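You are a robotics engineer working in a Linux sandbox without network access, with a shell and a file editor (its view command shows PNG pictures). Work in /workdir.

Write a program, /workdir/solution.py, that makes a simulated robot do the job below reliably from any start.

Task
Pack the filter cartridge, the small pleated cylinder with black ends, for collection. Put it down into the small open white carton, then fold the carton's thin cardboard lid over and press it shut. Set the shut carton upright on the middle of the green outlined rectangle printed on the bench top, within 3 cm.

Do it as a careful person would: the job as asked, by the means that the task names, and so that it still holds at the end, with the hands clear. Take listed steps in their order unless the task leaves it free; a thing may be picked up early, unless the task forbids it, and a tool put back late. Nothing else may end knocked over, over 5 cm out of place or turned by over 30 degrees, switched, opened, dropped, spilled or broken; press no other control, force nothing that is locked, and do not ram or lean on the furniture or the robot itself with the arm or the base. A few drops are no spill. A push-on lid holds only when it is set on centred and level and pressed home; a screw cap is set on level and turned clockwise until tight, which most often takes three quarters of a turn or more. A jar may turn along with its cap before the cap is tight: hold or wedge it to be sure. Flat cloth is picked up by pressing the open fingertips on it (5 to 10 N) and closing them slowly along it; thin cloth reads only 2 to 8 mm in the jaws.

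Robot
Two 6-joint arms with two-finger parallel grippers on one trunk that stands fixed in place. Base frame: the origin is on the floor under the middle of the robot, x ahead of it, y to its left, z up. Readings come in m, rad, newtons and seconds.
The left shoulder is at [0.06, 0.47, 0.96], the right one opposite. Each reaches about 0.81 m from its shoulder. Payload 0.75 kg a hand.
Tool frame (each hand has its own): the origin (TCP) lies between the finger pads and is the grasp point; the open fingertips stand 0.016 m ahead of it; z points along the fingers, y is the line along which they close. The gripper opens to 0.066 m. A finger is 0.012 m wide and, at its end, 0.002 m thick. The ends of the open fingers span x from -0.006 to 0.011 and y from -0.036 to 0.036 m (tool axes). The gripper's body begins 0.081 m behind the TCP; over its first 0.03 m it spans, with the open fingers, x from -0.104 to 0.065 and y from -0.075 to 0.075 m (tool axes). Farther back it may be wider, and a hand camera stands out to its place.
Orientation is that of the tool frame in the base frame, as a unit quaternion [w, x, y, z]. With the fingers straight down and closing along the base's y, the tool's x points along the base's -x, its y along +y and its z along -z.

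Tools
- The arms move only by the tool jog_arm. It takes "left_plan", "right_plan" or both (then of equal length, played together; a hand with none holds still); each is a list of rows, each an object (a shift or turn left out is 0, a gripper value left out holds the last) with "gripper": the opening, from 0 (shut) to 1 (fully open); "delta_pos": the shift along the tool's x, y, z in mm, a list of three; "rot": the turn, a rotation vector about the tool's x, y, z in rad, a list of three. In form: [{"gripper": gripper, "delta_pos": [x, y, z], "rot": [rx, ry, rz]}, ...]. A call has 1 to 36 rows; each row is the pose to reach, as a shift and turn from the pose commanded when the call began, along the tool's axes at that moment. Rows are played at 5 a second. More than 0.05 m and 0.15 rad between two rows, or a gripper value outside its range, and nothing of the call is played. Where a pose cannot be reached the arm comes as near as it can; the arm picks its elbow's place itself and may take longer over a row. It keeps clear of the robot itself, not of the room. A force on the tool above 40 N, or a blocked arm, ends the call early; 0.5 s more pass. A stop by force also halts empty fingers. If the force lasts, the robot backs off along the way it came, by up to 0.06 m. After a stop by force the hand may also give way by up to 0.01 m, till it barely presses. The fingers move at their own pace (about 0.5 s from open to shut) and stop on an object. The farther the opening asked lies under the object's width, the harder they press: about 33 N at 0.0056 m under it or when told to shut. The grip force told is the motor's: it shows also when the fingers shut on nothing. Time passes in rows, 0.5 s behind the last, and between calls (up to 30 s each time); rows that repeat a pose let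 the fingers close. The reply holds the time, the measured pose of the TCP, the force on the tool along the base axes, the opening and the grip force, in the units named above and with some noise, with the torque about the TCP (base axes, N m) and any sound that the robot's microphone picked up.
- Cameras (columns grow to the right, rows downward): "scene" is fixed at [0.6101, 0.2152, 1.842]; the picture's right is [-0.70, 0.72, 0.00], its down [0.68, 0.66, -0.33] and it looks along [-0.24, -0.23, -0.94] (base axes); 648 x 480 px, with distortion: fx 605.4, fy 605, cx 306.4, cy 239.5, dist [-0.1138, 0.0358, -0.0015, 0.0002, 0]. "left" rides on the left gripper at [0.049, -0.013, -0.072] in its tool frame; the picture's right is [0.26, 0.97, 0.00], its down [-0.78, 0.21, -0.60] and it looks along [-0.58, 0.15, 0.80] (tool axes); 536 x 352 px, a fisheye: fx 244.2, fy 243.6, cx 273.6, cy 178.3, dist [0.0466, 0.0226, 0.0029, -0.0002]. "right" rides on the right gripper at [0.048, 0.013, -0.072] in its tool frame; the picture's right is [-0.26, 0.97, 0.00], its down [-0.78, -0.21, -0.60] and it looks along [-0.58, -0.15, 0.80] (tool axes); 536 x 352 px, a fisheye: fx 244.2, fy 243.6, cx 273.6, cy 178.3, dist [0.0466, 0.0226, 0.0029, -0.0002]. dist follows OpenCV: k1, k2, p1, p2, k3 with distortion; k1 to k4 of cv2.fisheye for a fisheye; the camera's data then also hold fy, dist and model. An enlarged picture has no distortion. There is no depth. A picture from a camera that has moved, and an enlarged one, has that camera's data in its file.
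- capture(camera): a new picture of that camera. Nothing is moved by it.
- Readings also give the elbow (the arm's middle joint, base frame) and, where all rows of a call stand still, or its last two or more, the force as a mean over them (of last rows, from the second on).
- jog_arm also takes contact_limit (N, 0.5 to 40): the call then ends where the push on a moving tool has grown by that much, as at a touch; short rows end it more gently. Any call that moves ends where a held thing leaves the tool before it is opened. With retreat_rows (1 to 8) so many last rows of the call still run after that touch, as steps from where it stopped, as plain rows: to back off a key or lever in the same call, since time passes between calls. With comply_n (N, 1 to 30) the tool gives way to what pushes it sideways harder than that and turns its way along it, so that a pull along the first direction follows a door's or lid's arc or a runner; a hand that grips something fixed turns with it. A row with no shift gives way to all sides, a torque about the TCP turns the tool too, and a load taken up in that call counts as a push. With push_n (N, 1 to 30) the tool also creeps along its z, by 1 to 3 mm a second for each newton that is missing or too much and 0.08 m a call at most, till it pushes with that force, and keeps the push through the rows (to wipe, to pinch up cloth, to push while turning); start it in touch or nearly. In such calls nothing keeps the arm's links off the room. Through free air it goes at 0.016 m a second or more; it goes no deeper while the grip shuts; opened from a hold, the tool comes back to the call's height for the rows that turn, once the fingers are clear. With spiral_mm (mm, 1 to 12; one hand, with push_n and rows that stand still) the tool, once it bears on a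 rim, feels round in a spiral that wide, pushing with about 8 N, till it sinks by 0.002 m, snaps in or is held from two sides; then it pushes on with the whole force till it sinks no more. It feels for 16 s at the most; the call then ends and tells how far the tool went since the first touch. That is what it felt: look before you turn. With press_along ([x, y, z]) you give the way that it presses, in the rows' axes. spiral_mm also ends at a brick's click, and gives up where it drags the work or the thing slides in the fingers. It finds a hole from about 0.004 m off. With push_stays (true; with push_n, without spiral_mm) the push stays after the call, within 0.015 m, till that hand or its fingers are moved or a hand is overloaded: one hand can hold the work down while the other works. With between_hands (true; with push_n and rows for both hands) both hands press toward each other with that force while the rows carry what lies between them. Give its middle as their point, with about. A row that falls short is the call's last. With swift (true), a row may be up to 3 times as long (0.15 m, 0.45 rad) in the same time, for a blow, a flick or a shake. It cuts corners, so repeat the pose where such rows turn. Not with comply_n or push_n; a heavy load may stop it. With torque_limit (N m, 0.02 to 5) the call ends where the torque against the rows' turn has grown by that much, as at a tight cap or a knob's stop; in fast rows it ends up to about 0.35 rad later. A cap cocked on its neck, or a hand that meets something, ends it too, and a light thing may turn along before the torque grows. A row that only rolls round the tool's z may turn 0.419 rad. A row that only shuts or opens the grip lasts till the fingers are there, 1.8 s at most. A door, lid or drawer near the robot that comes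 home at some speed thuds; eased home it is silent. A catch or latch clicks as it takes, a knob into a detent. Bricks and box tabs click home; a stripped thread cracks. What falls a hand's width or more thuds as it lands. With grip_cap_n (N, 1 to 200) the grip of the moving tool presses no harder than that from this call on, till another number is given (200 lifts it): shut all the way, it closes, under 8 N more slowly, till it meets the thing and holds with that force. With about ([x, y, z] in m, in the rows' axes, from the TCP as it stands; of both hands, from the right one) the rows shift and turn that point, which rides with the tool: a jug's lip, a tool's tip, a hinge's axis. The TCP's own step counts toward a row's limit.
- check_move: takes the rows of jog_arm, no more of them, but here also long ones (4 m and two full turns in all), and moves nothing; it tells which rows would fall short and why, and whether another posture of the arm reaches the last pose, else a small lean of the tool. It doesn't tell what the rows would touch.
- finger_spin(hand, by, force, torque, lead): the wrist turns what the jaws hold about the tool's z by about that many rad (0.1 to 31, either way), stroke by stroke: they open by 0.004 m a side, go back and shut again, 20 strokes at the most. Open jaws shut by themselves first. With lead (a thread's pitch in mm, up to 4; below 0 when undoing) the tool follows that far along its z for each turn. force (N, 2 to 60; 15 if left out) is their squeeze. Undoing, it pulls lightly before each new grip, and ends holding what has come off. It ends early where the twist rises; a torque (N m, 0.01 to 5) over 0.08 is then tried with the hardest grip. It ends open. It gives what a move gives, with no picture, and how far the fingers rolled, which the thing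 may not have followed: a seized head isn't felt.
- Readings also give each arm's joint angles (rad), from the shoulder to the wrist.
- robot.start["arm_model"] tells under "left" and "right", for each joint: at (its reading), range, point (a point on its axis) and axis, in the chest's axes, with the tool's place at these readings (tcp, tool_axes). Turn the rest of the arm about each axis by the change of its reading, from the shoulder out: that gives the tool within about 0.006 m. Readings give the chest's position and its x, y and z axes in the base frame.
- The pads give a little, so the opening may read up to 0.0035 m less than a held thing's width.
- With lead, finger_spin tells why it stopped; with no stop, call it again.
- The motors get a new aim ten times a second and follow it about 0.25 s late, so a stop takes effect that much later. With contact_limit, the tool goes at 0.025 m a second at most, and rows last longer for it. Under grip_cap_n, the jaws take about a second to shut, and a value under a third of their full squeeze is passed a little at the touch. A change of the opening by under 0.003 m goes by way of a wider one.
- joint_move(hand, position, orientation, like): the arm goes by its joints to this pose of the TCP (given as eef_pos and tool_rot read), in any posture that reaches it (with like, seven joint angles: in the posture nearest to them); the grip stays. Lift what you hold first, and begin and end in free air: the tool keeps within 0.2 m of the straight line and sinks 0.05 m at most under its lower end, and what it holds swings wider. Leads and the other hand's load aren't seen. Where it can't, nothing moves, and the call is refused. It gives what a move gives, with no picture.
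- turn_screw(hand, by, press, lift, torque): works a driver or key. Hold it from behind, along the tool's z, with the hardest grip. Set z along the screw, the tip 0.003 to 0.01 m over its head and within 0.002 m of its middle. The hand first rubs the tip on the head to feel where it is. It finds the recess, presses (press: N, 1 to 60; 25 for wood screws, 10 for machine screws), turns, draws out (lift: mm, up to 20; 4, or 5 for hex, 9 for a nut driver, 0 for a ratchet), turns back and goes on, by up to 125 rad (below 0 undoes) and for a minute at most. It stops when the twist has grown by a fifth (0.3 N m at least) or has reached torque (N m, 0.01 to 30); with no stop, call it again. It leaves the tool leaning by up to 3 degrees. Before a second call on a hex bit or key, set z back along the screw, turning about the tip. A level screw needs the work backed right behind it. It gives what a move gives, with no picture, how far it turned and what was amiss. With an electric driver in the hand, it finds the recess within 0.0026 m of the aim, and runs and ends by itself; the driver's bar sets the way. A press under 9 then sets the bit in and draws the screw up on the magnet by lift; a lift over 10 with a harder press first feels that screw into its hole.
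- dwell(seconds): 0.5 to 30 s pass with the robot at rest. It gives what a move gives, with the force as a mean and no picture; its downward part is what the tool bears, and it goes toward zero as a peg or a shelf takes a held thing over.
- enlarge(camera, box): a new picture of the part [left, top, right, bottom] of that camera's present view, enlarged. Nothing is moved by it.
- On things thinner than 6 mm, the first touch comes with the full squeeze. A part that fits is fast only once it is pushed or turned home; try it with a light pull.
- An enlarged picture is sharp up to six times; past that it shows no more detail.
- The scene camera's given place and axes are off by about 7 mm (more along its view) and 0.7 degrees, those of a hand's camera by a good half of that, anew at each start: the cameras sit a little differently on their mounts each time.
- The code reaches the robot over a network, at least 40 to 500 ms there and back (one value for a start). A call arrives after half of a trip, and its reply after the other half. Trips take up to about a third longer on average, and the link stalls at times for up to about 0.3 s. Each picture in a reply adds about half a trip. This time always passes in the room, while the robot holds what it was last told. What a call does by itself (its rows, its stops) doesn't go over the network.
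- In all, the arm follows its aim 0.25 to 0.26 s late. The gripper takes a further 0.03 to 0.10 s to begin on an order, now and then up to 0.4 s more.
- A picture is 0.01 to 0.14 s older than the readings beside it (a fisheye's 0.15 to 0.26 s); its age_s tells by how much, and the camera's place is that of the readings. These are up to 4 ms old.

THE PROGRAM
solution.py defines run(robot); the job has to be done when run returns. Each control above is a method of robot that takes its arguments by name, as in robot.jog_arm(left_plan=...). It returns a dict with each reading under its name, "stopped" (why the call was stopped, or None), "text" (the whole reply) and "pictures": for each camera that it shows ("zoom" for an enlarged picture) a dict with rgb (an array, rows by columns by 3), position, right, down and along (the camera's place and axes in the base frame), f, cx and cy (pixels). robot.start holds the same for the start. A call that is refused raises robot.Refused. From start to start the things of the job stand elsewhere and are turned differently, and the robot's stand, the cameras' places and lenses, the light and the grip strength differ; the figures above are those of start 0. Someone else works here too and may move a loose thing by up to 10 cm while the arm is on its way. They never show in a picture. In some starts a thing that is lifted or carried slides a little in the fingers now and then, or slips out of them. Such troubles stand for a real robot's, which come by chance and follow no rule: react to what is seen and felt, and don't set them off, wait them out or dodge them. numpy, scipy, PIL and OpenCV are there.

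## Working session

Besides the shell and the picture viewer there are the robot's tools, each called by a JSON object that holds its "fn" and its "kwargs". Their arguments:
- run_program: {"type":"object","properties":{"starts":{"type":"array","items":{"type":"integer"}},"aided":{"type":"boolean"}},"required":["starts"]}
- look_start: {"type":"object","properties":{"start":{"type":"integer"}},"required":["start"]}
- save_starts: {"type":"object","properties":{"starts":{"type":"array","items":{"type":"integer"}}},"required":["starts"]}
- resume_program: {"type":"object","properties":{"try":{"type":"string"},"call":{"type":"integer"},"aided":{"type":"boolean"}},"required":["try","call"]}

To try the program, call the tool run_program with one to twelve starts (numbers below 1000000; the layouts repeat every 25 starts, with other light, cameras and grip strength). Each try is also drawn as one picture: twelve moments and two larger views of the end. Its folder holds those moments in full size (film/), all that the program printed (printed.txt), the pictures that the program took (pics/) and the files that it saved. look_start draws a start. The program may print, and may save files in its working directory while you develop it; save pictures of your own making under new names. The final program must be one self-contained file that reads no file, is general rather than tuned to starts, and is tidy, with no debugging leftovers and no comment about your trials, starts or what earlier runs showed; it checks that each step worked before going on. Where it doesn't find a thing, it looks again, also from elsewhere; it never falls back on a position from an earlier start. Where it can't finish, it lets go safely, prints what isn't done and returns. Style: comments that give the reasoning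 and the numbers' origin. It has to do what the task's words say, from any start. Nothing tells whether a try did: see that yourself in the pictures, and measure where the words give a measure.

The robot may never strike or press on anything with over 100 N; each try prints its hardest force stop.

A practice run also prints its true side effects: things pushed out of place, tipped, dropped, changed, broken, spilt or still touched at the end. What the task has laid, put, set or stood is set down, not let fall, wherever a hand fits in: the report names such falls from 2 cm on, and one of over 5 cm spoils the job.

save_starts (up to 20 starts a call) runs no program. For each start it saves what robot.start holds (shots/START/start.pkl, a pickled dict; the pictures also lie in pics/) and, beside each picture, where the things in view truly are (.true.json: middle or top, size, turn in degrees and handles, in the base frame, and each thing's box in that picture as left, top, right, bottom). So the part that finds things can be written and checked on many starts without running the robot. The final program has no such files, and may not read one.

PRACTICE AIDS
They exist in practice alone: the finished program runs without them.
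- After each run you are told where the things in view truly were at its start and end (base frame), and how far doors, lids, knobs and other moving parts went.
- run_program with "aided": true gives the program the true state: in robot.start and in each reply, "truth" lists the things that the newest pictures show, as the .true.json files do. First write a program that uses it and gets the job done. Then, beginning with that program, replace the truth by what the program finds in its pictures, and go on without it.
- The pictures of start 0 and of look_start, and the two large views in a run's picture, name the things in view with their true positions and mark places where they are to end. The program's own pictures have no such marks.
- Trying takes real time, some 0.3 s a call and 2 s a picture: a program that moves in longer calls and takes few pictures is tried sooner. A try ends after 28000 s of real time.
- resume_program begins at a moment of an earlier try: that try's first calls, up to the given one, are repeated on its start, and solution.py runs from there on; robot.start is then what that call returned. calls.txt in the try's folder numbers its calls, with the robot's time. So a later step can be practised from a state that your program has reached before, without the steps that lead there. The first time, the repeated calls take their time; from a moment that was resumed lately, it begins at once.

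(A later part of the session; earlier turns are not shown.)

```bash
cd /workdir/dev && cat p4_arm.py && cat s1.py && cat p9_debug.py
```

```text
# -------------------------------------------------------------------- the arms
class Arm:
    """One arm, steered in the frame of the scene camera's findings.

    The true tool pose is the one read, turned by twist about the TCP and moved by
    shift; both are renewed whenever the hand's camera sees a known thing."""

    # A joint comes to rest SAG below its command and FRICTION short of it (rad),
    # as measured on free moves.  The commands allow for both.
    SAG = np.array([0, 20, 4, 0, 6, 0]) / 1000
    FRICTION = np.array([3.5, 17, 10, 5, 4, 5]) / 1000

    def __init__(self, robot, hand):
        self.robot, self.hand = robot, hand
        self.twist, self.shift = np.eye(3), np.zeros(3)
        self.lens, self.lens_match = np.eye(4), 0.0     # where the camera truly sits on the hand
        self.sag, self.way = self.SAG, np.zeros(6)      # way: each joint's last direction
        self.hold = None                                # set while the fingers are at a thing
        self.clicked = self.parked = self.low = False
        self.note(robot.start)
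        self.aim, self.command = self.q, self.reading

    def note(self, reply):
        angles = np.array(reply[f"{self.hand}_joint angles"])[[0, 1, 3, 4, 5, 6]] * MIRROR[self.hand]
        self.reading = pose(forward(self.hand, angles)[:3, :3], reply[f"{self.hand}_eef_pos"])
        self.q, self.opening = joints_for(self.hand, self.reading), reply[f"{self.hand}_opening"]
        self.clicked |= any(line.startswith("heard") and "click" in line for line in reply["text"].splitlines())
        if reply["stopped"]:
            self.aim, self.way = self.q, np.zeros(6)
            self.command = forward(self.hand, self.compensated())
            raise Retry(f"the {self.hand} arm was stopped: {reply['stopped']}")

    def to_world(self, T):
        return pose(self.twist @ T[:3, :3], T[:3, 3] + self.shift)

    def from_world(self, T):
        return pose(self.twist.T @ T[:3, :3], T[:3, 3] - self.shift)

    @property
    def pose(self):
        return self.to_world(self.reading)

    @property
    def goal(self):
        return self.to_world(forward(self.hand, self.aim))

    def compensated(self):
        return self.aim - self.sag + self.FRICTION * self.way

    def play(self, commands, gripper=None, **options):
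        """Send tool poses as rows, filled in to keep within a row's and a call's limits."""
        commands = between([self.command, *commands], 0.04, 0.13)
        for first in range(0, len(commands), 36):
            part = commands[first:first + 36]
            rows = [{"delta_pos": (1000 * step[:3, 3]).tolist(), "rot": vector_of(step[:3, :3]).tolist()}
                    for step in inverse(self.command) @ part]
            if gripper is not None:
                rows[0]["gripper"] = gripper
            reply = self.robot.jog_arm(**{f"{self.hand}_plan": rows}, **options)
            self.command = part[-1]
            self.note(reply)

    def follow(self, angles):
        commands = []
        for q in angles:
            self.way, self.aim = np.clip(self.way + (q - self.aim) / 0.002, -1, 1), q
            commands.append(forward(self.hand, self.compensated()))
        self.play(commands)

    def go(self, *poses, step=0.015):
        """Through these poses in straight lines, by this step every 0.2 s."""
        angles = joints_for(self.hand, between([forward(self.hand, self.aim), *map(self.from_world, poses)],
                                               step, 0.1))
        if np.abs(np.diff([self.aim, *angles], axis=0)).max() > 1.5:
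            raise Retry(f"the {self.hand} wrist would have to flip on the way")
        self.follow(angles)

    def settle(self, tolerance=0.002):
        """In free air: work off what is left between aim and reading."""
        for _ in range(3):
            if gap(self.pose, self.goal)[0] < tolerance:
                return
            error, before = self.aim - self.q, self.compensated()
            off = np.abs(error) > np.array([1.2, 1.5, 2, 5, 4, 8]) / 1000
            short = off & (error * self.way > 0)
            # A joint that fell short is asked for more; one that overshot is eased back.
            self.sag = self.sag - 0.6 * error * short
            self.way = np.where(off, np.sign(error) * np.where(short, 1, 0.8), self.way)
            self.play([forward(self.hand, before + part * (self.compensated() - before)) for part in (0.5, 0.8, 1)])

    def grip(self, opening, force=25):
        self.play([self.command] * 2, gripper=min(1.0, opening / MAX_OPENING), grip_cap_n=force)

    def swing(self, q):
        """A long move by the joints, high above the bench."""
        before = self.aim, self.way, self.sag
        self.aim, self.way, self.sag = q, np.sign(q - self.q), self.SAG
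        angles = self.compensated()
        T = forward(self.hand, angles)
        x, y, z, w = Rotation.from_matrix(T[:3, :3]).as_quat()
        try:
            reply = self.robot.joint_move(hand=self.hand, position=T[:3, 3].tolist(), orientation=[w, x, y, z],
                                          like=np.insert(angles * MIRROR[self.hand], 2, 0).tolist())
        except self.robot.Refused as refusal:
            self.aim, self.way, self.sag = before
            raise Retry(f"the {self.hand} arm cannot swing there: {refusal}") from refusal
        self.command = T
        self.note(reply)

    def come_to(self, T):
        """From the parking place to a pose over the bench, by way of one well above it."""
        q = joints_for(self.hand, self.from_world(T))
        self.parked = False
        self.swing(raised(q))
        self.low = True
        self.follow(np.linspace(raised(q), q, 7)[1:])

    def park(self):
        """Let go, back out, rise and wait straight ahead of the shoulder, out of the view."""
        if self.hold is not None:
            self.grip(self.hold.opening)
            self.go(self.hold.clear_of(self.goal), step=0.008)
            self.hold = None
        if self.low:
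            self.follow(np.linspace(self.aim, raised(self.aim), 7)[1:])
            self.low = False
        if not self.parked:
            self.swing(joints_for(self.hand, pose(tool_axes(0, 0), SHOULDER[self.hand] + [0.24, 0, 0.2])))
            self.parked, self.twist = True, np.eye(3)
        if self.opening < MAX_OPENING - 0.002:
            self.grip(MAX_OPENING)

    def convex_parts(self):
        """The outer half of each finger, as the cameras see it."""
        return [apply(self.pose, finger_corners(side, self.opening, sections))
                for side in (-1, 1) for sections in (FINGER[2:], FINGER[1:3])]

    def view(self, in_front=()):
        """A picture from the hand's camera, once the arm is at rest."""
        self.note(self.robot.dwell(seconds=0.5))
        if self.lens_match < 0.75 and self.opening > MAX_OPENING - 0.002:
            self.find_lens()
        return View(self.robot, self.hand, self.pose @ self.lens @ inverse(self.reading),
                    [*self.convex_parts(), *in_front])

    def find_lens(self):
        """The camera sits some millimetres off its given place; the fingertips tell how."""
        picture = View(self.robot, self.hand).whole
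        guesses = search(picture, fingers_outline, self.reading, (0.013,) * 3, [0 * UP], count=6, step=0.0012)
        score, fingers = best_fit(picture, fingers_outline, guesses, 0.003, rad(0.3))
        if score > max(self.lens_match, 0.5):
            self.lens, self.lens_match = inverse(fingers) @ self.reading, score

    def aim_at(self, thing, span, view=None):
        """Find a thing within span of its place with the hand's camera, and so the hand itself."""
        picture = (view or self.view()).close_up(thing.points, span)
        turns = turns_about_z([-5, 0, 5] if span > 0.015 else [0])
        leeway = (0.02, rad(5)) if span > 0.015 else (0.005, rad(2))
        guesses = search(picture, thing.outline, thing.pose, (span, span, 0.6 * span), turns, step=span / 10)
        score, found = best_fit(picture, thing.outline, guesses, *leeway)
        true = thing.pose @ inverse(found) @ self.pose
        distance, angle = gap(true, self.reading)
        # Scene camera and readings together are off by 0.03 m and 6 degrees at most.
        if score < thing.least_match or distance > 0.04 or angle > rad(9):
            raise Retry(f"the {self.hand} hand does not find the {thing.name} where it was")
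        self.twist, self.shift = true[:3, :3] @ self.reading[:3, :3].T, true[:3, 3] - self.reading[:3, 3]


# offline planner simulation
import sys,pickle,json,time,glob
exec(open('core.py').read())
np.set_printoptions(linewidth=200,suppress=True,precision=2)
def tru(s):
    d=json.load(open(f'../shots/{s}/pics/000_scene.true.json')); return {t['name']+('_top' if 'top' in t else ''):t for t in d['things']}
class FakeBench(Bench):
    def __init__(s,mark,things):
        g=bench_grid(CELL); s.to_edge=np.min(g[...,:2]-(mark[:2,3]-[0.082,0.1065]),axis=2); t=np.zeros(g.shape[:2],np.uint8)
        for c,h in things: t|=np.all(np.abs(g[...,:2]-c)<h,axis=2)
        s.to_things=CELL*cv2.distanceTransform(1-t,cv2.DIST_L2,5)
def world(s):
    d=pickle.load(open(f'../shots/{s}/start.pkl','rb')); tr=tru(s); p=Picture(d['pictures']['scene']); M=pose(rot_z(np.pi/2),tr['green pick-up mark_top']['top'])
    # tray front from the red pixels
    g=bench_grid(CELL); top=p.sample(p.rgb,p.project(g)); red=(top[...,0]>1.7*top[...,1])&(top[...,0]>60)&(np.abs(g[...,1]-M[1,3])<0.08); x=np.percentile(g[...,0][red],0.5) if red.sum()>20 else 0.68
    things=[((x+0.1,M[1,3]+0.12),(0.1,0.245)),((x+0.04,M[1,3]+0.43),(0.04,0.04)),((x+0.14,M[1,3]+0.66),(0.14,0.15))]
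    b=tr['small white carton']; c=tr.get('filter cartridge',{'centre':[0.33,0.21]})
    return d,M,FakeBench(M,things),Carton(carton_at(b['centre'],rad(b['yaw'])),130),Cartridge(standing_at(c['centre']))
class Sim(Job):
    def __init__(s,bench,mark,carton,cart):
        s.bench,s.mark,s.carton,s.cartridge=bench,mark,carton,cart; s.packed=s.shut=s.delivered=False; s.log=[]
    def d(s,h,route,goal,T): return '%s w%.0f t%.0f c%.1f n%d h%.0f ->(%.2f,%.2f,%.0f)'%(h.hand[0],h.width*1e3,np.degrees(np.arcsin(-h.pose[2,0])),h.cost,len(route),(route[0]-T)[2,3]*1e3,*goal[:2,3],np.degrees(wrap(bearing(goal[:3,1])-np.pi/2)))
    def move(s,thing,plan):
        if plan is None: return False
        s.log.append(thing.name[:5].upper()+' '+s.d(*plan,thing.pose)); goal=shifted(plan[2],[*s.rng.normal(0,0.003,2),0])
        if thing.name=='carton':
            s.carton=Carton(goal@pose(rot_z(s.rng.normal(0,0.03)),0),thing.lid)
            if s.packed: s.cartridge=Cartridge(standing_at(goal[:2,3],BENCH_Z+FLOOR))
            if s.shut and s.off_centre()<0.02: s.delivered=True
        else: s.cartridge=Cartridge(standing_at(goal[:2,3]) if lean(goal)<0.7 else goal)
        return True
    def insert(s,*plan): s.log.append('IN '+s.d(*plan,s.cartridge.pose)[:-17]); s.packed=True; s.cartridge=Cartridge(plan[2]); return True
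    def close(s):
        plan=s.plan_fold()
        if plan is None: return Job.close(s)
        s.shut=True; s.carton=Carton(s.carton.pose,0); p=plan_carry(s.bench,s.carton,[plan[0]],s.on_mark(),np.zeros(24),None); s.log.append('FOLD c%.1f %.1f '%(plan[0].cost,strain('left',plan[1]).max())+('deliver %.0f n%d'%(np.degrees(bearing(p[2][:3,0])),len(p[1])) if p else 'NO-DELIVER')); s.delivered=p is not None; return True
def one(a):
    s,mode=a; d,M,B,C,K=world(s%25); rng=np.random.default_rng(s)
    def ok(xy,r): return B.at(B.to_edge,xy)>r-0.025 and B.at(B.to_things,xy)>r
    for _ in range(999):
        C2,K2=C,K; v=rng.uniform(0.03,0.1)*rot_z(rng.uniform(0,7))[:2,0]
        if mode=='carton': C2=Carton(carton_at(C.pose[:2,3]+v,rng.uniform(0,7)),130)
        if mode=='cart': K2=Cartridge(standing_at(K.pose[:2,3]+v))
        if mode=='lying': K2=Cartridge(lying_at((K.pose[:2,3]+C.pose[:2,3])/2+v,rng.uniform(0,7)))
        if mode=='' or ok(C2.pose[:2,3],0.05) and ok(K2.pose[:2,3],0.025) and box_distance(apply(inverse(C2.pose),K2.points),*C2.body).min()>0.005: break
    J=Sim(B,M,C2,K2); J.rng=rng; t=time.time()
    if mode=='shut': J.packed=J.shut=True; J.carton=Carton(carton_at(C.pose[:2,3],rng.uniform(0,7)),0); J.cartridge=Cartridge(standing_at(C.pose[:2,3],BENCH_Z+FLOOR))
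    if mode=='packed': J.packed=True; J.carton=Carton(carton_at(C.pose[:2,3],rng.uniform(0,7)),130); J.cartridge=Cartridge(standing_at(C.pose[:2,3],BENCH_Z+FLOOR))
    head='%d (%.2f,%.2f,%.0f) k(%.2f,%.2f) '%(s,*J.carton.pose[:2,3],np.degrees(bearing(J.carton.pose[:3,0])),*K2.pose[:2,3])
    for i in range(8):
        if J.delivered: break
        if not (J.deliver if J.shut else J.close if J.packed else J.pack)(): J.log.append('STUCK'); break
    return head+' | '.join(J.log)+' %.0fs'%(time.time()-t),J.delivered,len(J.log)
if __name__=='__main__':
    from multiprocessing import Pool
    cv2.setNumThreads(1)
    R=Pool(2).map(one,[(s,sys.argv[2] if len(sys.argv)>2 else '') for s in eval(sys.argv[1])],1)
    lim=int(sys.argv[3]) if len(sys.argv)>3 else 0
    for o,ok,n in R:
        if not ok or n>lim: print(o)
    print(sum(r[1] for r in R),len(R),np.bincount([r[2] for r in R]))


# ---- development hooks
import pickle, time
DBG = []; TRUTH = {}; CLOCK = [0]
np.set_printoptions(linewidth=200, suppress=True, precision=1)
def _draw(pic, items, label, W=330, H=250):
    im = pic.rgb.astype(np.uint8).copy(); im[pic.blocked > 0] = im[pic.blocked > 0] // 4 * 3 + np.array([0, 0, 50], np.uint8)
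    k = min(W / im.shape[1], H / im.shape[0]); im = cv2.resize(im, None, fx=k, fy=k, interpolation=cv2.INTER_AREA)
    for o, T in items:
        for u, v in (place_outline(pic, o, T)[1] + .5) * k - .5:
            if 0 <= u < im.shape[1] - 1 and 0 <= v < im.shape[0] - 1: im[int(round(v)), int(round(u))] = (255, 0, 0)
    o = np.zeros((H, W, 3), np.uint8); o[:im.shape[0], :im.shape[1]] = im[:H, :W]
    cv2.putText(o, f'{len(DBG)} {label}', (4, 14), 0, 0.45, (255, 0, 255), 1, 16); DBG.append(o)
LAST = {}; LINES = []
def log(*a): LINES.append('%5.1f ' % CLOCK[0] + ' '.join(str(x) for x in a))
_print = print
def print(*a): log('>>', *a); _print(*a)
_best_fit = best_fit
def best_fit(picture, outline, *a):
    r = _best_fit(picture, outline, *a); LAST['fit'] = (picture, outline, *r); return r
_fit_lid = fit_lid
def fit_lid(picture, *a):
    s, c = _fit_lid(picture, *a); _draw(picture, [(c.outline, c.pose)], 'lid %d %.2f' % (c.lid, s)); log('fit_lid', len(DBG) - 1, c.lid, '%.2f' % s); return s, c
_fit_cartridge = fit_cartridge
def fit_cartridge(picture, m, span, floor):
    s, c = _fit_cartridge(picture, m, span, floor); _draw(picture, [(c.outline, c.pose)], 'cart %.2f' % s)
    log('fit_cart', len(DBG) - 1, 'inside' if floor > BENCH_Z else 'bench', c.standing, '%.2f %.2f' % (s, looks_like_cartridge(picture, c.pose))); return s, c
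def _wrap(cls, name, after, static=False):
    f = getattr(cls, name)
    def g(*a, **k):
        ok = False; r = None
        try: r = f(*a, **k); ok = True; return r
        finally: after(ok, r, *a, **k)
    setattr(cls, name, staticmethod(g) if static else g)
def _aim(ok, r, arm, thing, span, view=None):
    p, o, s, T = LAST['fit']; _draw(p, [(o, T)], f'{arm.hand} {thing.name} %.2f' % s)
    log('aim', len(DBG) - 1, arm.hand, thing.name, ok, '%.2f' % s, 'd', (T - thing.pose)[:3, 3] * 1e3, 'shift', arm.shift * 1e3, 'twist', np.degrees(vector_of(arm.twist)))
_wrap(Arm, 'aim_at', _aim)
_wrap(Arm, 'find_lens', lambda ok, r, arm: log('lens', arm.hand, '%.2f' % LAST['fit'][2], arm.lens[:3, 3] * 1e3))
def _err(tag):
    return lambda ok, r, arm, *a, **k: log(tag, arm.hand, 'at', arm.pose[:3, 3] * 1e3, 'err', (arm.pose - arm.goal)[:3, 3] * 1e3, 'F', LAST.get(arm.hand), 'op %.1f' % (arm.opening * 1e3), 'click' * arm.clicked)
for n in ('go', 'settle', 'grip'): _wrap(Arm, n, _err(n))
def _hand(ok, r, arm, view, grip):
    p, o, s, T = LAST['fit']; _draw(p, [(o, T)], 'in hand %.2f' % s); D = r @ grip
    log('in_hand', len(DBG) - 1, '%.2f' % s, (r - inverse(grip))[:3, 3] * 1e3, np.degrees(vector_of(D[:3, :3])))
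_wrap(Job, 'in_hand', _hand, True)
def _survey(ok, r, job):
    if ok: log('SURVEY carton', job.carton.pose[:2, 3] * 1e3, '%.0f' % np.degrees(bearing(job.carton.pose[:3, 0])), job.carton.lid, 'cart', job.cartridge.pose[:2, 3] * 1e3, job.cartridge.standing, 'packed', job.packed, 'shut', job.shut, 'mark', job.mark[:2, 3] * 1e3, TRUTH or '')
_wrap(Job, 'survey', _survey)
_plan_carry = plan_carry
def plan_carry(bench, thing, holds, goals, *a, **k):
    t = time.time(); r = _plan_carry(bench, thing, holds, goals, *a, **k)
    log('plan', thing.name, len(holds), len(goals), '%.1fs' % (time.time() - t), r and (r[0].hand, 'w%.0f' % (r[0].width * 1e3), 'tilt %.0f' % np.degrees(np.arcsin(-r[0].pose[2, 0])), 'cost %.1f' % r[0].cost, 'to', r[2][:2, 3] * 1e3, '%.0f' % np.degrees(bearing(r[2][:3, 1]) - np.pi / 2), 'n', len(r[1]), 'h %.0f' % ((r[1][0] - thing.pose)[2, 3] * 1e3)))
    return r
class _Spy:
    def __init__(s, robot): s._r = robot
    def __getattr__(s, n):
        f = getattr(s._r, n)
        if n in ('start', 'Refused'): return f
        def g(**k):
            r = f(**k); CLOCK[0] = r.get('t', CLOCK[0])
            for h in HANDS:
                if h + '_contact_force' in r: LAST[h] = np.round(r[h + '_contact_force']).astype(int)
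            extra = [l for l in r['text'].split('\n') if not l.startswith(('t:', 'left', 'right', 'chest')) and l.strip()]
            if n in ('jog_arm', 'joint_move', 'dwell') and (extra or r['stopped']): log('  !', n, r['stopped'], extra)
            for t in r.get('truth', []):
                if 'top' not in t and ('carton' in t['name'] or 'filter' in t['name']): TRUTH[t['name'][-6:]] = t.get('now', (t['centre'], t.get('yaw'), t.get('tilt')))
            return r
        return g
_run = run
def run(robot):
    try: _run(_Spy(robot))
    finally:
        open('log.txt', 'w').write('\n'.join(LINES) + '\n'); pickle.dump(DBG, open('dbg.pkl', 'wb'))
```

```bash
cd /workdir/dev && cat p2_vision.py
```

```text
# -------------------------------------------------------------------- pictures
def bench_grid(cell):
    x, y = np.meshgrid(np.arange(*WORK_X, cell), np.arange(*WORK_Y, cell), indexing="ij")
    return np.dstack([x, y, np.full(x.shape, BENCH_Z)])


class Picture:
    """A picture with its camera model.  correction moves the camera's given place."""

    def __init__(self, data, correction=np.eye(4)):
        self.rgb = data["rgb"].astype(np.float32)
        self.focal = np.array([data["f"], data.get("fy", data["f"])])
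        self.centre = np.array([data["cx"], data["cy"]])
        self.model, self.dist = data.get("model"), data.get("dist")
        u, _, v = np.linalg.svd(np.array([data["right"], data["down"], data["along"]]).T)
        self.axes, self.eye = correction[:3, :3] @ u @ v, apply(correction, data["position"])
        self.size = np.array(self.rgb.shape[1::-1])
        self.blocked = np.zeros(self.rgb.shape[:2], np.uint8)
        self.edges = edge_map(self.rgb)
        # Colours are judged against the bench's, so light and colour cast drop out.
        shade = self.rgb / self.bench_colour()
        self.level = shade.mean(axis=2)
        self.tint = np.ptp(shade, axis=2) / (self.level + 0.1)

    def bench_colour(self):
        pixels = self.project(bench_grid(0.005))
        shown = self.shows(pixels)
        colours = self.sample(self.rgb, pixels)[shown] if shown.sum() > 50 else self.rgb.reshape(-1, 3)
        grey = colours.mean(axis=1)
        return np.median(colours[grey >= np.percentile(grey, 65)], axis=0) + 1

    def project(self, points):
        p = (np.asarray(points, float) - self.eye) @ self.axes
        if self.model == "fisheye":
            off_axis = np.hypot(p[..., 0], p[..., 1]) + 1e-12
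            angle = np.arctan2(off_axis, p[..., 2])
            bent = angle * np.polyval([*self.dist[::-1], 1], angle ** 2)
            flat = p[..., :2] * (bent / off_axis)[..., None]
        else:
            flat = p[..., :2] / np.maximum(p[..., 2:], 1e-3)
            if self.model == "radial":
                k1, k2, p1, p2, k3 = self.dist
                x, y = flat[..., 0], flat[..., 1]
                r2 = x * x + y * y
                gain = np.polyval([k3, k2, k1, 1], np.minimum(r2, 1.0))
                flat = np.stack([x * gain + 2 * p1 * x * y + p2 * (r2 + 2 * x * x),
                                 y * gain + 2 * p2 * x * y + p1 * (r2 + 2 * y * y)], -1)
        return flat * self.focal + self.centre

    def sample(self, image, pixels):
        """Bilinear look-up of an (n, m, 2) array of pixels; zero outside the picture."""
        return cv2.remap(image, np.clip(pixels, -9, 9999).astype(np.float32), None, cv2.INTER_LINEAR)

    def shows(self, pixels):
        """Which pixels lie in the picture and are not behind a hand."""
        inside = np.all((pixels > 1) & (pixels < self.size - 2), axis=-1)
        column, row = np.moveaxis(np.clip(pixels, 0, self.size - 1).astype(int), -1, 0)
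        return inside & (self.blocked[row, column] == 0)

    def block(self, corners, margin):
        """Leave out what a convex body hides, with a margin in pixels."""
        corners = corners[(corners - self.eye) @ self.axes[:, 2] > 0.005]
        if len(corners) >= 3:
            hull = cv2.convexHull(np.clip(self.project(corners), -9000, 9000).astype(np.int32))
            cv2.fillConvexPoly(self.blocked, hull, 1)
            cv2.polylines(self.blocked, [hull], True, 1, 2 * int(margin) + 1)
            self.edges[self.blocked > 0] = 0

    def read(self, image, points):
        """An image's values at those of the points that are in view."""
        pixels = self.project(points)
        return self.sample(image, pixels[None])[0][self.shows(pixels)]

    def keep_only(self, corners):
        """Leave out all but what shows through this convex window."""
        window = np.zeros_like(self.blocked)
        cv2.fillConvexPoly(window, cv2.convexHull(self.project(corners).astype(np.int32)), 1)
        self.blocked[window == 0] = 1
        self.edges[window == 0] = 0

    def pixel_size(self, point):
        return np.linalg.norm(np.asarray(point) - self.eye) / self.focal[0]


class View:
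    """What one camera shows at present: the whole picture, and enlargements on request.

    in_front lists the corners of convex bodies that are known to hide part of it."""

    def __init__(self, robot, camera, correction=np.eye(4), in_front=()):
        self.robot, self.camera, self.correction, self.in_front = robot, camera, correction, list(in_front)
        self.data = robot.capture(camera=camera)["pictures"][camera]
        self.whole = self.prepared(self.data)

    def prepared(self, data):
        picture = Picture(data, self.correction)
        for corners in self.in_front:
            picture.block(corners, 0.002 / picture.pixel_size(corners.mean(axis=0)))
        return picture

    def close_up(self, points, margin):
        """Enlarged, and exposed afresh, around these points with a margin in metres."""
        pixels = self.whole.project(points)
        margin = margin / self.whole.pixel_size(points.mean(axis=0))
        low = np.clip(pixels.min(axis=0) - margin, 0, self.whole.size - 40)
        high = np.clip(pixels.max(axis=0) + margin, low + 40, self.whole.size)
        reply = self.robot.enlarge(camera=self.camera, box=[int(v) for v in (*low, *high)])
        return self.prepared(reply["pictures"]["zoom"])


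def edge_map(rgb):
    """Edges as doubled-angle vectors of length 0 to 1.

    White card on a white bench differs by a few grey levels only, so each edge is
    scaled by its own surroundings: a faint sharp edge counts about as much as a
    bold one, a soft shadow does not."""
    smooth = cv2.GaussianBlur(rgb, (0, 0), 0.9)
    gx = cv2.Sobel(smooth, cv2.CV_32F, 1, 0, scale=0.125)
    gy = cv2.Sobel(smooth, cv2.CV_32F, 0, 1, scale=0.125)
    xx, yy, xy = (gx * gx).mean(2), (gy * gy).mean(2), (gx * gy).mean(2)
    strength = np.sqrt(xx + yy)
    around = cv2.GaussianBlur(strength, (0, 0), 3.0)
    peak = cv2.dilate(strength, np.ones((5, 5), np.uint8))
    grain = 1.5 * np.percentile(strength, 40) + 0.2
    weight = np.maximum(strength - 0.6 * around, 0) / (np.maximum(peak - 0.6 * around, 0) + grain)
    return np.dstack([xx - yy, 2 * xy]) * (weight / (xx + yy + 1e-6))[..., None]


# ------------------------------------------------- outlines and how they are fitted
def along_lines(lines, spacing):
    points, tangents = [], []
    for a, b in np.asarray(lines, float):
        count = max(2, int(np.linalg.norm(b - a) / spacing))
        points.append(a + np.outer((np.arange(count) + 0.5) / count, b - a))
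        tangents.append(np.tile(unit(b - a), (count, 1)))
    return np.vstack(points), np.vstack(tangents)


def rectangle(x, y, z):
    corners = [(x, y, z), (-x, y, z), (-x, -y, z), (x, -y, z)]
    return [(corners[i - 1], corners[i]) for i in range(4)]


def hidden_by(boxes, points, eye):
    """Which points lie behind one of the boxes, seen from the eye."""
    hidden = np.zeros(len(points), bool)
    for frame, half in boxes:
        back = inverse(frame)
        start = apply(back, points)
        way = apply(back, eye) - start + 1e-12
        half = half - 0.0002
        t0, t1 = (-half - start) / way, (half - start) / way
        hidden |= np.maximum(np.minimum(t0, t1).max(1), 0) < np.minimum(np.maximum(t0, t1).min(1), 1)
    return hidden


@lru_cache(maxsize=None)
def carton_outline(lid):
    """The carton's edges as a function of the eye's place in its frame; lid None: body only."""
    lines = rectangle(BOX_X, BOX_Y, BOX_H) + rectangle(BOX_X - WALL, BOX_Y - WALL, BOX_H)
    lines += rectangle(BOX_X, BOX_Y, 0)
    lines += [(corner, (*corner[:2], BOX_H)) for corner, _ in rectangle(BOX_X, BOX_Y, 0)]
    if lid is not None:
        card = [(-BOX_X, 0, 0), (-BOX_X, -LID_LEN, 0), (BOX_X, -LID_LEN, 0), (BOX_X, 0, 0)]
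        tab = [(-0.04, -TAB_AT, -0.001), (-0.033, -TAB_AT, -TAB_DEEP),
               (0.033, -TAB_AT, -TAB_DEEP), (0.04, -TAB_AT, -0.001)]
        for chain in (np.add(card, 0.001 * UP), np.add(card, -0.001 * UP), tab):
            chain = apply(lid_frame(lid), chain)
            lines += list(zip(chain[:-1], chain[1:]))
    points, tangents = along_lines(lines, 0.003)
    boxes = carton_boxes(lid)

    def outline(eye):
        seen = ~hidden_by(boxes, points, eye)
        return points[seen], tangents[seen]
    return outline


def cartridge_outline(eye):
    """The rims of both black caps and of the spigot that face the eye."""
    outward = ring(1, 0, 40)
    around = np.cross(UP, outward)
    points, tangents = [], []
    for radius, z, faces in ((CART_R, CART_HALF, 1), (CART_R, CART_HALF - CAP, 0),
                             (CART_R, CAP - CART_HALF, 0), (CART_R, -CART_HALF, -1),
                             (SPIGOT_R, CART_HALF + SPIGOT_H, 1)):
        rim = radius * outward + z * UP
        seen = (np.sum((eye - rim) * outward, axis=1) > 0) | (faces * (eye[2] - z) > 0)
        if radius < CART_R:
            seen &= (np.arange(len(rim)) % 2 == 0) & (eye[2] > -0.3 * np.hypot(*eye[:2]))
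        points.append(rim[seen])
        tangents.append(around[seen])
    spread = np.arccos(min(1.0, CART_R / np.hypot(*eye[:2])))
    if spread > 0.3:                              # the two flanks, where they show
        sides = [CART_R * rot_z(bearing(eye) + s * spread)[:, 0] for s in (-1, 1)]
        flanks = along_lines([(s - CART_HALF * UP, s + CART_HALF * UP) for s in sides], 0.005)
        points.append(flanks[0])
        tangents.append(flanks[1])
    return np.vstack(points), np.vstack(tangents)


def mark_outline(eye):
    """Outer and inner border of the printed line, which is 4 mm wide."""
    x, y = np.array(MARK_SIZE) / 2
    return along_lines(rectangle(x, y, 0) + rectangle(x - 0.004, y - 0.004, 0), 0.006)


def fingers_outline(eye):
    """The three edges at the end of each wide-open finger that its camera sees."""
    lines = np.array([[(-0.0004, 0.0328, TIP), (-0.0147, 0.0367, -0.024)],
                      [(-0.0004, 0.0328, TIP), (0.009, 0.0328, TIP)],
                      [(0.009, 0.0359, TIP), (0.013, 0.0443, -0.004)]])
    return along_lines([*lines, *(lines * [1, -1, 1])], 0.002)


def place_outline(picture, outline, T):
    """An outline's points in the base frame, their pixels, normals and weights."""
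    points, tangents = outline(apply(inverse(T), picture.eye))
    points, tangents = apply(T, points), tangents @ T[:3, :3].T
    pixels = picture.project(points)
    along = unit(picture.project(points + 1e-4 * tangents) - pixels)
    # An edge seen end-on is short in the picture and counts for less.
    weights = np.linalg.norm(np.cross(unit(points - picture.eye), tangents), axis=1)
    return points, pixels, along[:, ::-1] * [1, -1], weights


def response(picture, edges, pixels, normals):
    """How strongly an edge with these (n) normals shows at these (n, m) pixels."""
    found = picture.sample(edges, pixels)
    x, y = normals[:, :1], normals[:, 1:]
    return found[..., 0] * (x * x - y * y) + found[..., 1] * 2 * x * y


def match(picture, outline, T):
    """The share of the outline that lies on edges, 0 to 1."""
    _, pixels, normals, weights = place_outline(picture, outline, T)
    if not len(pixels):
        return 0.0
    taps = pixels[:, None] + normals[:, None] * np.array([-0.8, 0, 0.8])[:, None]
    found = response(picture, picture.edges, taps, normals).max(1)
    shown = weights * picture.shows(pixels)
    # Too little in view is no match: at least half of the outline is counted.
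    return float(found @ shown / max(shown.sum(), 0.5 * weights.sum()))


def refine(picture, outline, T, shift_sd, turn_sd, reach=0.003):
    """Pull an outline onto the edges within reach, ever more narrowly.

    shift_sd and turn_sd tell how far the pose may stray, along the base axes."""
    start = T
    prior = 1 / np.concatenate([np.broadcast_to(shift_sd, 3), np.broadcast_to(turn_sd, 3)]) ** 2
    taps = np.linspace(-2.5, 2.5, 21)
    for width in np.geomspace(max(1.5, reach / picture.pixel_size(T[:3, 3])), 1.0, 9):
        points, pixels, normals, weights = place_outline(picture, outline, T)
        if len(points) < 6:
            break
        across = pixels[:, None] + normals[:, None] * (width * taps)[:, None]
        pull = np.maximum(response(picture, picture.edges, across, normals), 0) ** 2 * np.exp(-taps ** 2 / 2)
        offset = width * (pull @ taps) / (pull.sum(1) + 1e-6)
        weights = weights * np.sqrt(pull.max(1)) * picture.shows(pixels) / (4 * width ** 2)
        slope = np.stack([np.sum((picture.project(points + 1e-5 * axis) - pixels) * normals, 1)
                          for axis in np.eye(3)], 1) / 1e-5
        jacobian = np.c_[slope, np.cross(points - T[:3, 3], slope)]
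        strayed = np.r_[T[:3, 3] - start[:3, 3], vector_of(T[:3, :3] @ start[:3, :3].T)]
        step = np.linalg.solve(jacobian.T * weights @ jacobian + np.diag(prior),
                               1.3 * jacobian.T @ (weights * offset) - prior * strayed)
        T = pose(rot_of(step[3:]) @ T[:3, :3], T[:3, 3] + step[:3])
    return T


def search(picture, outline, T, span, turns, count=8, step=0.003):
    """The best few distinct poses on a grid of shifts (+-span) and turns around T."""
    axes = [np.arange(-int(s / step), int(s / step) + 1) * step for s in span]
    shifts = np.stack(np.meshgrid(*axes), -1).reshape(-1, 3)
    edges = cv2.GaussianBlur(picture.edges, (0, 0), max(0.7, 0.45 * step / picture.pixel_size(T[:3, 3])))
    scores, turned = [], [pose(rot_of(turn) @ T[:3, :3], T[:3, 3]) for turn in turns]
    for U in turned:
        points, _, normals, weights = place_outline(picture, outline, U)
        every = slice(0, None, 1 + len(points) // 130)
        pixels = picture.project(points[every, None] + shifts)
        scores.append(weights[every] @ response(picture, edges, pixels, normals[every])
                      / (weights[every].sum() + 1e-6))
    scores, found = np.array(scores), []
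    for _ in range(count):
        turn, shift = np.unravel_index(scores.argmax(), scores.shape)
        found.append(shifted(turned[turn], shifts[shift]))
        scores[:, np.linalg.norm(shifts - shifts[shift], axis=1) < 1.6 * step] = -1
    return found


def best_fit(picture, outline, guesses, shift_sd, turn_sd):
    """Refine each guess; the best as (match, pose)."""
    fits = [refine(picture, outline, T, shift_sd, turn_sd) for T in guesses]
    return max(((match(picture, outline, T), T) for T in fits), key=lambda fit: fit[0])
```

```bash
cd /workdir/dev && cat p3_scene.py; cat dm.py; ls ../runs
```

```text
# -------------------------------------------------------------- finding things
# How far a fit may stray in the scene camera: a thing stands level on the bench.
ON_BENCH = ((0.01, 0.01, 0.003), (0.005, 0.005, 0.1))
LID_ANGLES = range(0, 151, 5)                   # degrees
CELL = 0.0025                                   # of the views from straight above


def turns_about_z(degrees):
    return [angle * UP for angle in rad(degrees)]


def share(flags):
    return float(np.mean(flags)) if len(flags) else 0.0


class Carton:
    name, least_match = "carton", 0.42
    body = np.array([(-BOX_X, -BOX_Y, 0), (BOX_X, BOX_Y, BOX_H)])

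    def __init__(self, T, lid):
        self.pose, self.lid, self.outline = T, lid, carton_outline(lid)
        parts = [apply(T @ frame, box_points(-half, half, 0.008)) for frame, half in carton_boxes(lid)]
        self.points = np.vstack(parts[1:])
        self.convex_parts = [np.vstack(parts[:5]), np.vstack(parts[5:])]


class Cartridge:
    name, least_match = "cartridge", 0.4
    body = np.array([(-CART_R, -CART_R, -CART_HALF), (CART_R, CART_R, CART_HALF + SPIGOT_H)])

    def __init__(self, T):
        self.pose, self.outline, self.standing = T, cartridge_outline, lean(T) < 0.7
        rims = [ring(CART_R, z) for z in np.linspace(-CART_HALF, CART_HALF, 5)]
        self.points = apply(T, np.vstack(rims + [ring(SPIGOT_R, CART_HALF + SPIGOT_H, 6)]))
        self.convex_parts = [self.points]


def mouth_points(T):
    """A lattice over the opening of a carton, just within its rim."""
    return apply(T, box_points((-0.041, -0.026, BOX_H), (0.041, 0.026, BOX_H), 0.004))


def looks_like_carton(picture, T):
    """0 to 1: colourless, and mostly not black, though the inside is in deep shade."""
    points = mouth_points(T)
    pale = (picture.read(picture.tint, points) < 0.22) & (picture.read(picture.level, points) > 0.2)
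    return min(1.0, share(pale) / 0.6)


def looks_like_cartridge(picture, T):
    """0 to 1: black caps, pleats that are not, and bench on at least some sides."""
    eye = apply(inverse(T), picture.eye)
    slant = abs(unit(eye)[2])
    facing = ring(CART_R, 0, 32)
    facing = facing[unit(facing) @ unit(eye * [1, 1, 0]) > 0.6]
    if slant > 0.35:
        caps = ring(0.7 * CART_R, np.sign(eye[2]) * CART_HALF)
    else:
        caps = np.vstack([facing + side * (CART_HALF - CAP / 2) * UP for side in (-1, 1)])
    black = share(np.clip((0.7 - picture.read(picture.level, apply(T, caps))) / 0.2, 0, 1))
    pleats = share(picture.read(picture.tint, apply(T, facing)) > 0.12) if slant < 0.6 else 1.0
    around = T[:3, 3] + ring(0.042, 0)
    bench = share((picture.read(picture.level, around) > 0.55) & (picture.read(picture.tint, around) < 0.22))
    return black * min(1.0, pleats / 0.4) * min(1.0, bench / 0.35)


def sweep(picture, outline, looks_right, T, turns):
    """Places for a thing, posed like T, all over the bench: (score, pose), the best first."""
    tile, fits = 0.04, []
    for x in np.arange(WORK_X[0] + tile, WORK_X[1], 2 * tile):
        for y in np.arange(WORK_Y[0] + tile, WORK_Y[1], 2 * tile):
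            middle = pose(T[:3, :3], [x, y, T[2, 3]])
            if not picture.shows(picture.project(middle[:3, 3] + ring(tile, 0, 4))).any():
                continue
            for guess in search(picture, outline, middle, (tile, tile, 0), turns, count=2, step=0.004):
                if looks_right(picture, guess) > 0.2:
                    score, fit = best_fit(picture, outline, [guess], *ON_BENCH)
                    fits.append((score * looks_right(picture, fit), fit))
    distinct = []
    for score, fit in sorted(fits, key=lambda entry: -entry[0]):
        if all(gap(fit, other)[0] > 0.03 for _, other in distinct):
            distinct.append((score, fit))
    return distinct


def evidence(picture, outline, T):
    """Like match, but summed, so that outlines of different lengths can be compared.
    A line laid at random scores about 0.2."""
    return (match(picture, outline, T) - 0.2) * place_outline(picture, outline, T)[3].sum()


def fit_lid(picture, poses, lids, leeway):
    """Of these carton poses and lid angles the pair that explains most, as (match, Carton)."""
    def explains(option):
        return evidence(picture, carton_outline(option[1]), option[0])
    options = sorted(((T, lid) for T in poses for lid in lids), key=explains)[-4:]
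    T, lid = max(((refine(picture, carton_outline(lid), T, *leeway), lid) for T, lid in options), key=explains)
    return match(picture, carton_outline(lid), T), Carton(T, lid)


def fit_carton(view, guess):
    """The carton near a guess, either way round and with its lid at any angle."""
    picture = view.close_up(guess[:3, 3] + ring(0.08, BOX_H), 0.03)
    body = carton_outline(None)
    guesses = search(picture, body, guess, (0.016, 0.016, 0), turns_about_z([-8, 0, 8]), count=3, step=0.002)
    poses = [refine(picture, body, T, *ON_BENCH) @ pose(rot_z(turn), 0) for T in guesses for turn in (0, np.pi)]
    score, carton = fit_lid(picture, poses, LID_ANGLES, ON_BENCH)
    T = carton_at(carton.pose[:2, 3], bearing(carton.pose[:3, 0]))
    return score * looks_like_carton(picture, T), Carton(T, carton.lid)


def fit_cartridge(picture, middle, span, floor):
    """The cartridge, standing or lying, near a point: (match, Cartridge)."""
    guesses = search(picture, cartridge_outline, standing_at(middle, floor), (span, span, 0), [0 * UP],
                     count=4, step=0.002)
    for turns in (np.arange(0, 180, 12), np.arange(180, 360, 12)):
        guesses += search(picture, cartridge_outline, lying_at(middle, 0, floor), (span, span, 0),
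                          turns_about_z(turns), count=3, step=0.002)
    score, T = best_fit(picture, cartridge_outline, guesses, *ON_BENCH)
    upright = lean(T) < 0.7
    return score, Cartridge(standing_at(T[:2, 3], floor) if upright else lying_at(T[:2, 3], bearing(T[:3, 2]), floor))


def best_of(fits, sure, least):
    """The first fit that leaves no doubt, else the best one if it will do, else None."""
    best = (least, None)
    for fit in fits:
        best = max(best, fit, key=lambda entry: entry[0])
        if best[0] > sure:
            break
    return best[1]


def find_carton(view, expected):
    """True fits score 0.6 and more; corners of other things up to 0.45."""
    def fits():
        if expected is not None:
            yield fit_carton(view, expected)
        for _, guess in sweep(view.whole, carton_outline(None), looks_like_carton, carton_at((0, 0), 0),
                              turns_about_z(np.arange(0, 180, 9)))[:4]:
            yield fit_carton(view, guess)
    return best_of(fits(), 0.58, 0.47)


def find_inside(view, carton):
    """The cartridge in the open carton, by the edges that show through its mouth."""
    picture = view.close_up(mouth_points(carton.pose), 0.01)
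    picture.keep_only(mouth_points(carton.pose))
    score, cartridge = fit_cartridge(picture, carton.pose[:2, 3], 0.026, BENCH_Z + FLOOR)
    return cartridge if score > 0.33 else None


def find_cartridge(view, carton, expected):
    """The cartridge on the bench.  True fits score 0.5 and more; others up to 0.35."""
    def fit(guess):
        picture = view.close_up(guess[:3, 3] + ring(0.03, 0), 0.03)
        for corners in carton.convex_parts:
            if np.linalg.norm(corners.mean(axis=0) - picture.eye) < np.linalg.norm(guess[:3, 3] - picture.eye):
                picture.block(corners, 3)
        score, cartridge = fit_cartridge(picture, guess[:2, 3], 0.016, BENCH_Z)
        return score * looks_like_cartridge(picture, cartridge.pose), cartridge

    def fits():
        if expected is not None:
            yield fit(expected)
        for T, turns in ((standing_at((0, 0)), [0]), (lying_at((0, 0), 0), np.arange(0, 180, 15))):
            for _, guess in sweep(view.whole, cartridge_outline, looks_like_cartridge, T, turns_about_z(turns))[:3]:
                if box_distance(apply(inverse(carton.pose), guess[:3, 3]), *carton.body) > 0.005:
                    yield fit(guess)
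    return best_of(fits(), 0.52, 0.42)


def find_mark(picture):
    """The green rectangle as (score, pose): thin green lines with bench on both sides."""
    red, green, blue = np.moveaxis(picture.rgb, 2, 0)
    greenness = cv2.GaussianBlur((2 * green - red - blue) / (red + green + blue + 30), (0, 0), 0.7)
    grid = bench_grid(CELL)
    pixels = picture.project(grid)
    lines = cv2.morphologyEx(picture.sample(greenness, pixels), cv2.MORPH_TOPHAT, np.ones((5, 5)))
    lines = cv2.GaussianBlur(np.minimum(lines / 0.03, 1), (0, 0), 1.0)
    pale = (picture.sample(picture.tint, pixels) < 0.2) & (picture.sample(picture.level, pixels) > 0.5)
    pale = cv2.blur(pale.astype(np.float32), (55, 55))
    border = along_lines(rectangle(*(np.array(MARK_SIZE) / 2 - 0.002), 0), CELL)[0]
    found = []
    for yaw in rad(np.arange(0, 180, 2)):
        rows, columns = np.round(border @ rot_z(yaw).T / CELL + 60).astype(int).T[:2]
        stencil = np.zeros((121, 121), np.float32)
        np.add.at(stencil, (rows, columns), 1 / len(border))
        scores = pale * cv2.filter2D(lines, -1, stencil, borderType=cv2.BORDER_CONSTANT)
        found.append((scores.max(), pose(rot_z(yaw), grid.reshape(-1, 3)[scores.argmax()])))
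    guess = max(found, key=lambda entry: entry[0])[1]
    return best_fit(picture, mark_outline, [guess], *ON_BENCH)


class Bench:
    """A map of the bench top: how far each spot is from its edge and from other things.

    The rectangle is printed in the bench's near right corner, so its own borders
    are taken as the edge."""

    def __init__(self, picture, mark, things):
        grid = bench_grid(CELL)
        pixels = picture.project(grid)
        level, tint = picture.sample(picture.level, pixels), picture.sample(picture.tint, pixels)
        # Bare bench is bench-coloured and smooth; the shadows on it are soft.
        rough = cv2.morphologyEx(cv2.GaussianBlur(level, (0, 0), 0.7), cv2.MORPH_GRADIENT, np.ones((3, 3)))
        taken = (level < 0.45) | (tint > 0.2) | (rough > 0.065)
        # The print is flat, and carton and cartridge are known in 3D: none goes on the map.
        known = np.zeros(picture.level.shape, np.float32)
        print_corners = apply(mark, [corner for corner, _ in rectangle(*np.array(MARK_SIZE) / 2, 0)])
        for corners in (print_corners, *(thing.points for thing in things)):
            cv2.fillConvexPoly(known, cv2.convexHull(picture.project(corners).astype(np.int32)), 1)
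        known = cv2.dilate(picture.sample(known, pixels), np.ones((13, 13))) > 0
        self.to_edge = np.min(grid[..., :2] - print_corners[:, :2].min(axis=0), axis=2)
        taken = (np.where(known, tint > 0.5, taken) & (self.to_edge > 0)).astype(np.uint8)
        taken = cv2.morphologyEx(taken, cv2.MORPH_CLOSE, np.ones((5, 5)))
        taken = cv2.morphologyEx(taken, cv2.MORPH_OPEN, np.ones((9, 9)))
        self.to_things = CELL * cv2.distanceTransform(1 - taken, cv2.DIST_L2, 5)

    @staticmethod
    def at(table, points):
        cells = np.round((points[..., :2] - [WORK_X[0], WORK_Y[0]]) / CELL).astype(int)
        rows, columns = np.moveaxis(np.clip(cells, 0, np.subtract(table.shape, 1)), -1, 0)
        return table[rows, columns]

    def spots(self, room):
        """Places for a thing that needs this much room around its middle."""
        grid = bench_grid(0.02).reshape(-1, 3)
        return grid[(self.at(self.to_edge, grid) > room - 0.02) & (self.at(self.to_things, grid) > room)]


import sys,pickle,cv2,numpy as np,glob
run=glob.glob('../runs/*'+sys.argv[1])[-1] if not sys.argv[1].startswith('0') else glob.glob('../runs/'+sys.argv[1])[0]
D=pickle.load(open(run+'/dbg.pkl','rb')); idx=eval(sys.argv[2]) if len(sys.argv)>2 else range(len(D)); ims=[D[i] for i in idx if i<len(D)]; cols=min(5,len(ims))
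while len(ims)%cols: ims.append(ims[0]*0)
cv2.imwrite('../pics/a.png',np.vstack([np.hstack(ims[i:i+cols]) for i in range(0,len(ims),cols)])[...,::-1])
003_start0
004_start5
004_start8
005_start8
006_start0
007_start17
008_start17
009_start18
010_start1
010_start14
010_start2
010_start20
010_start24
010_start4
010_start6
010_start9
```

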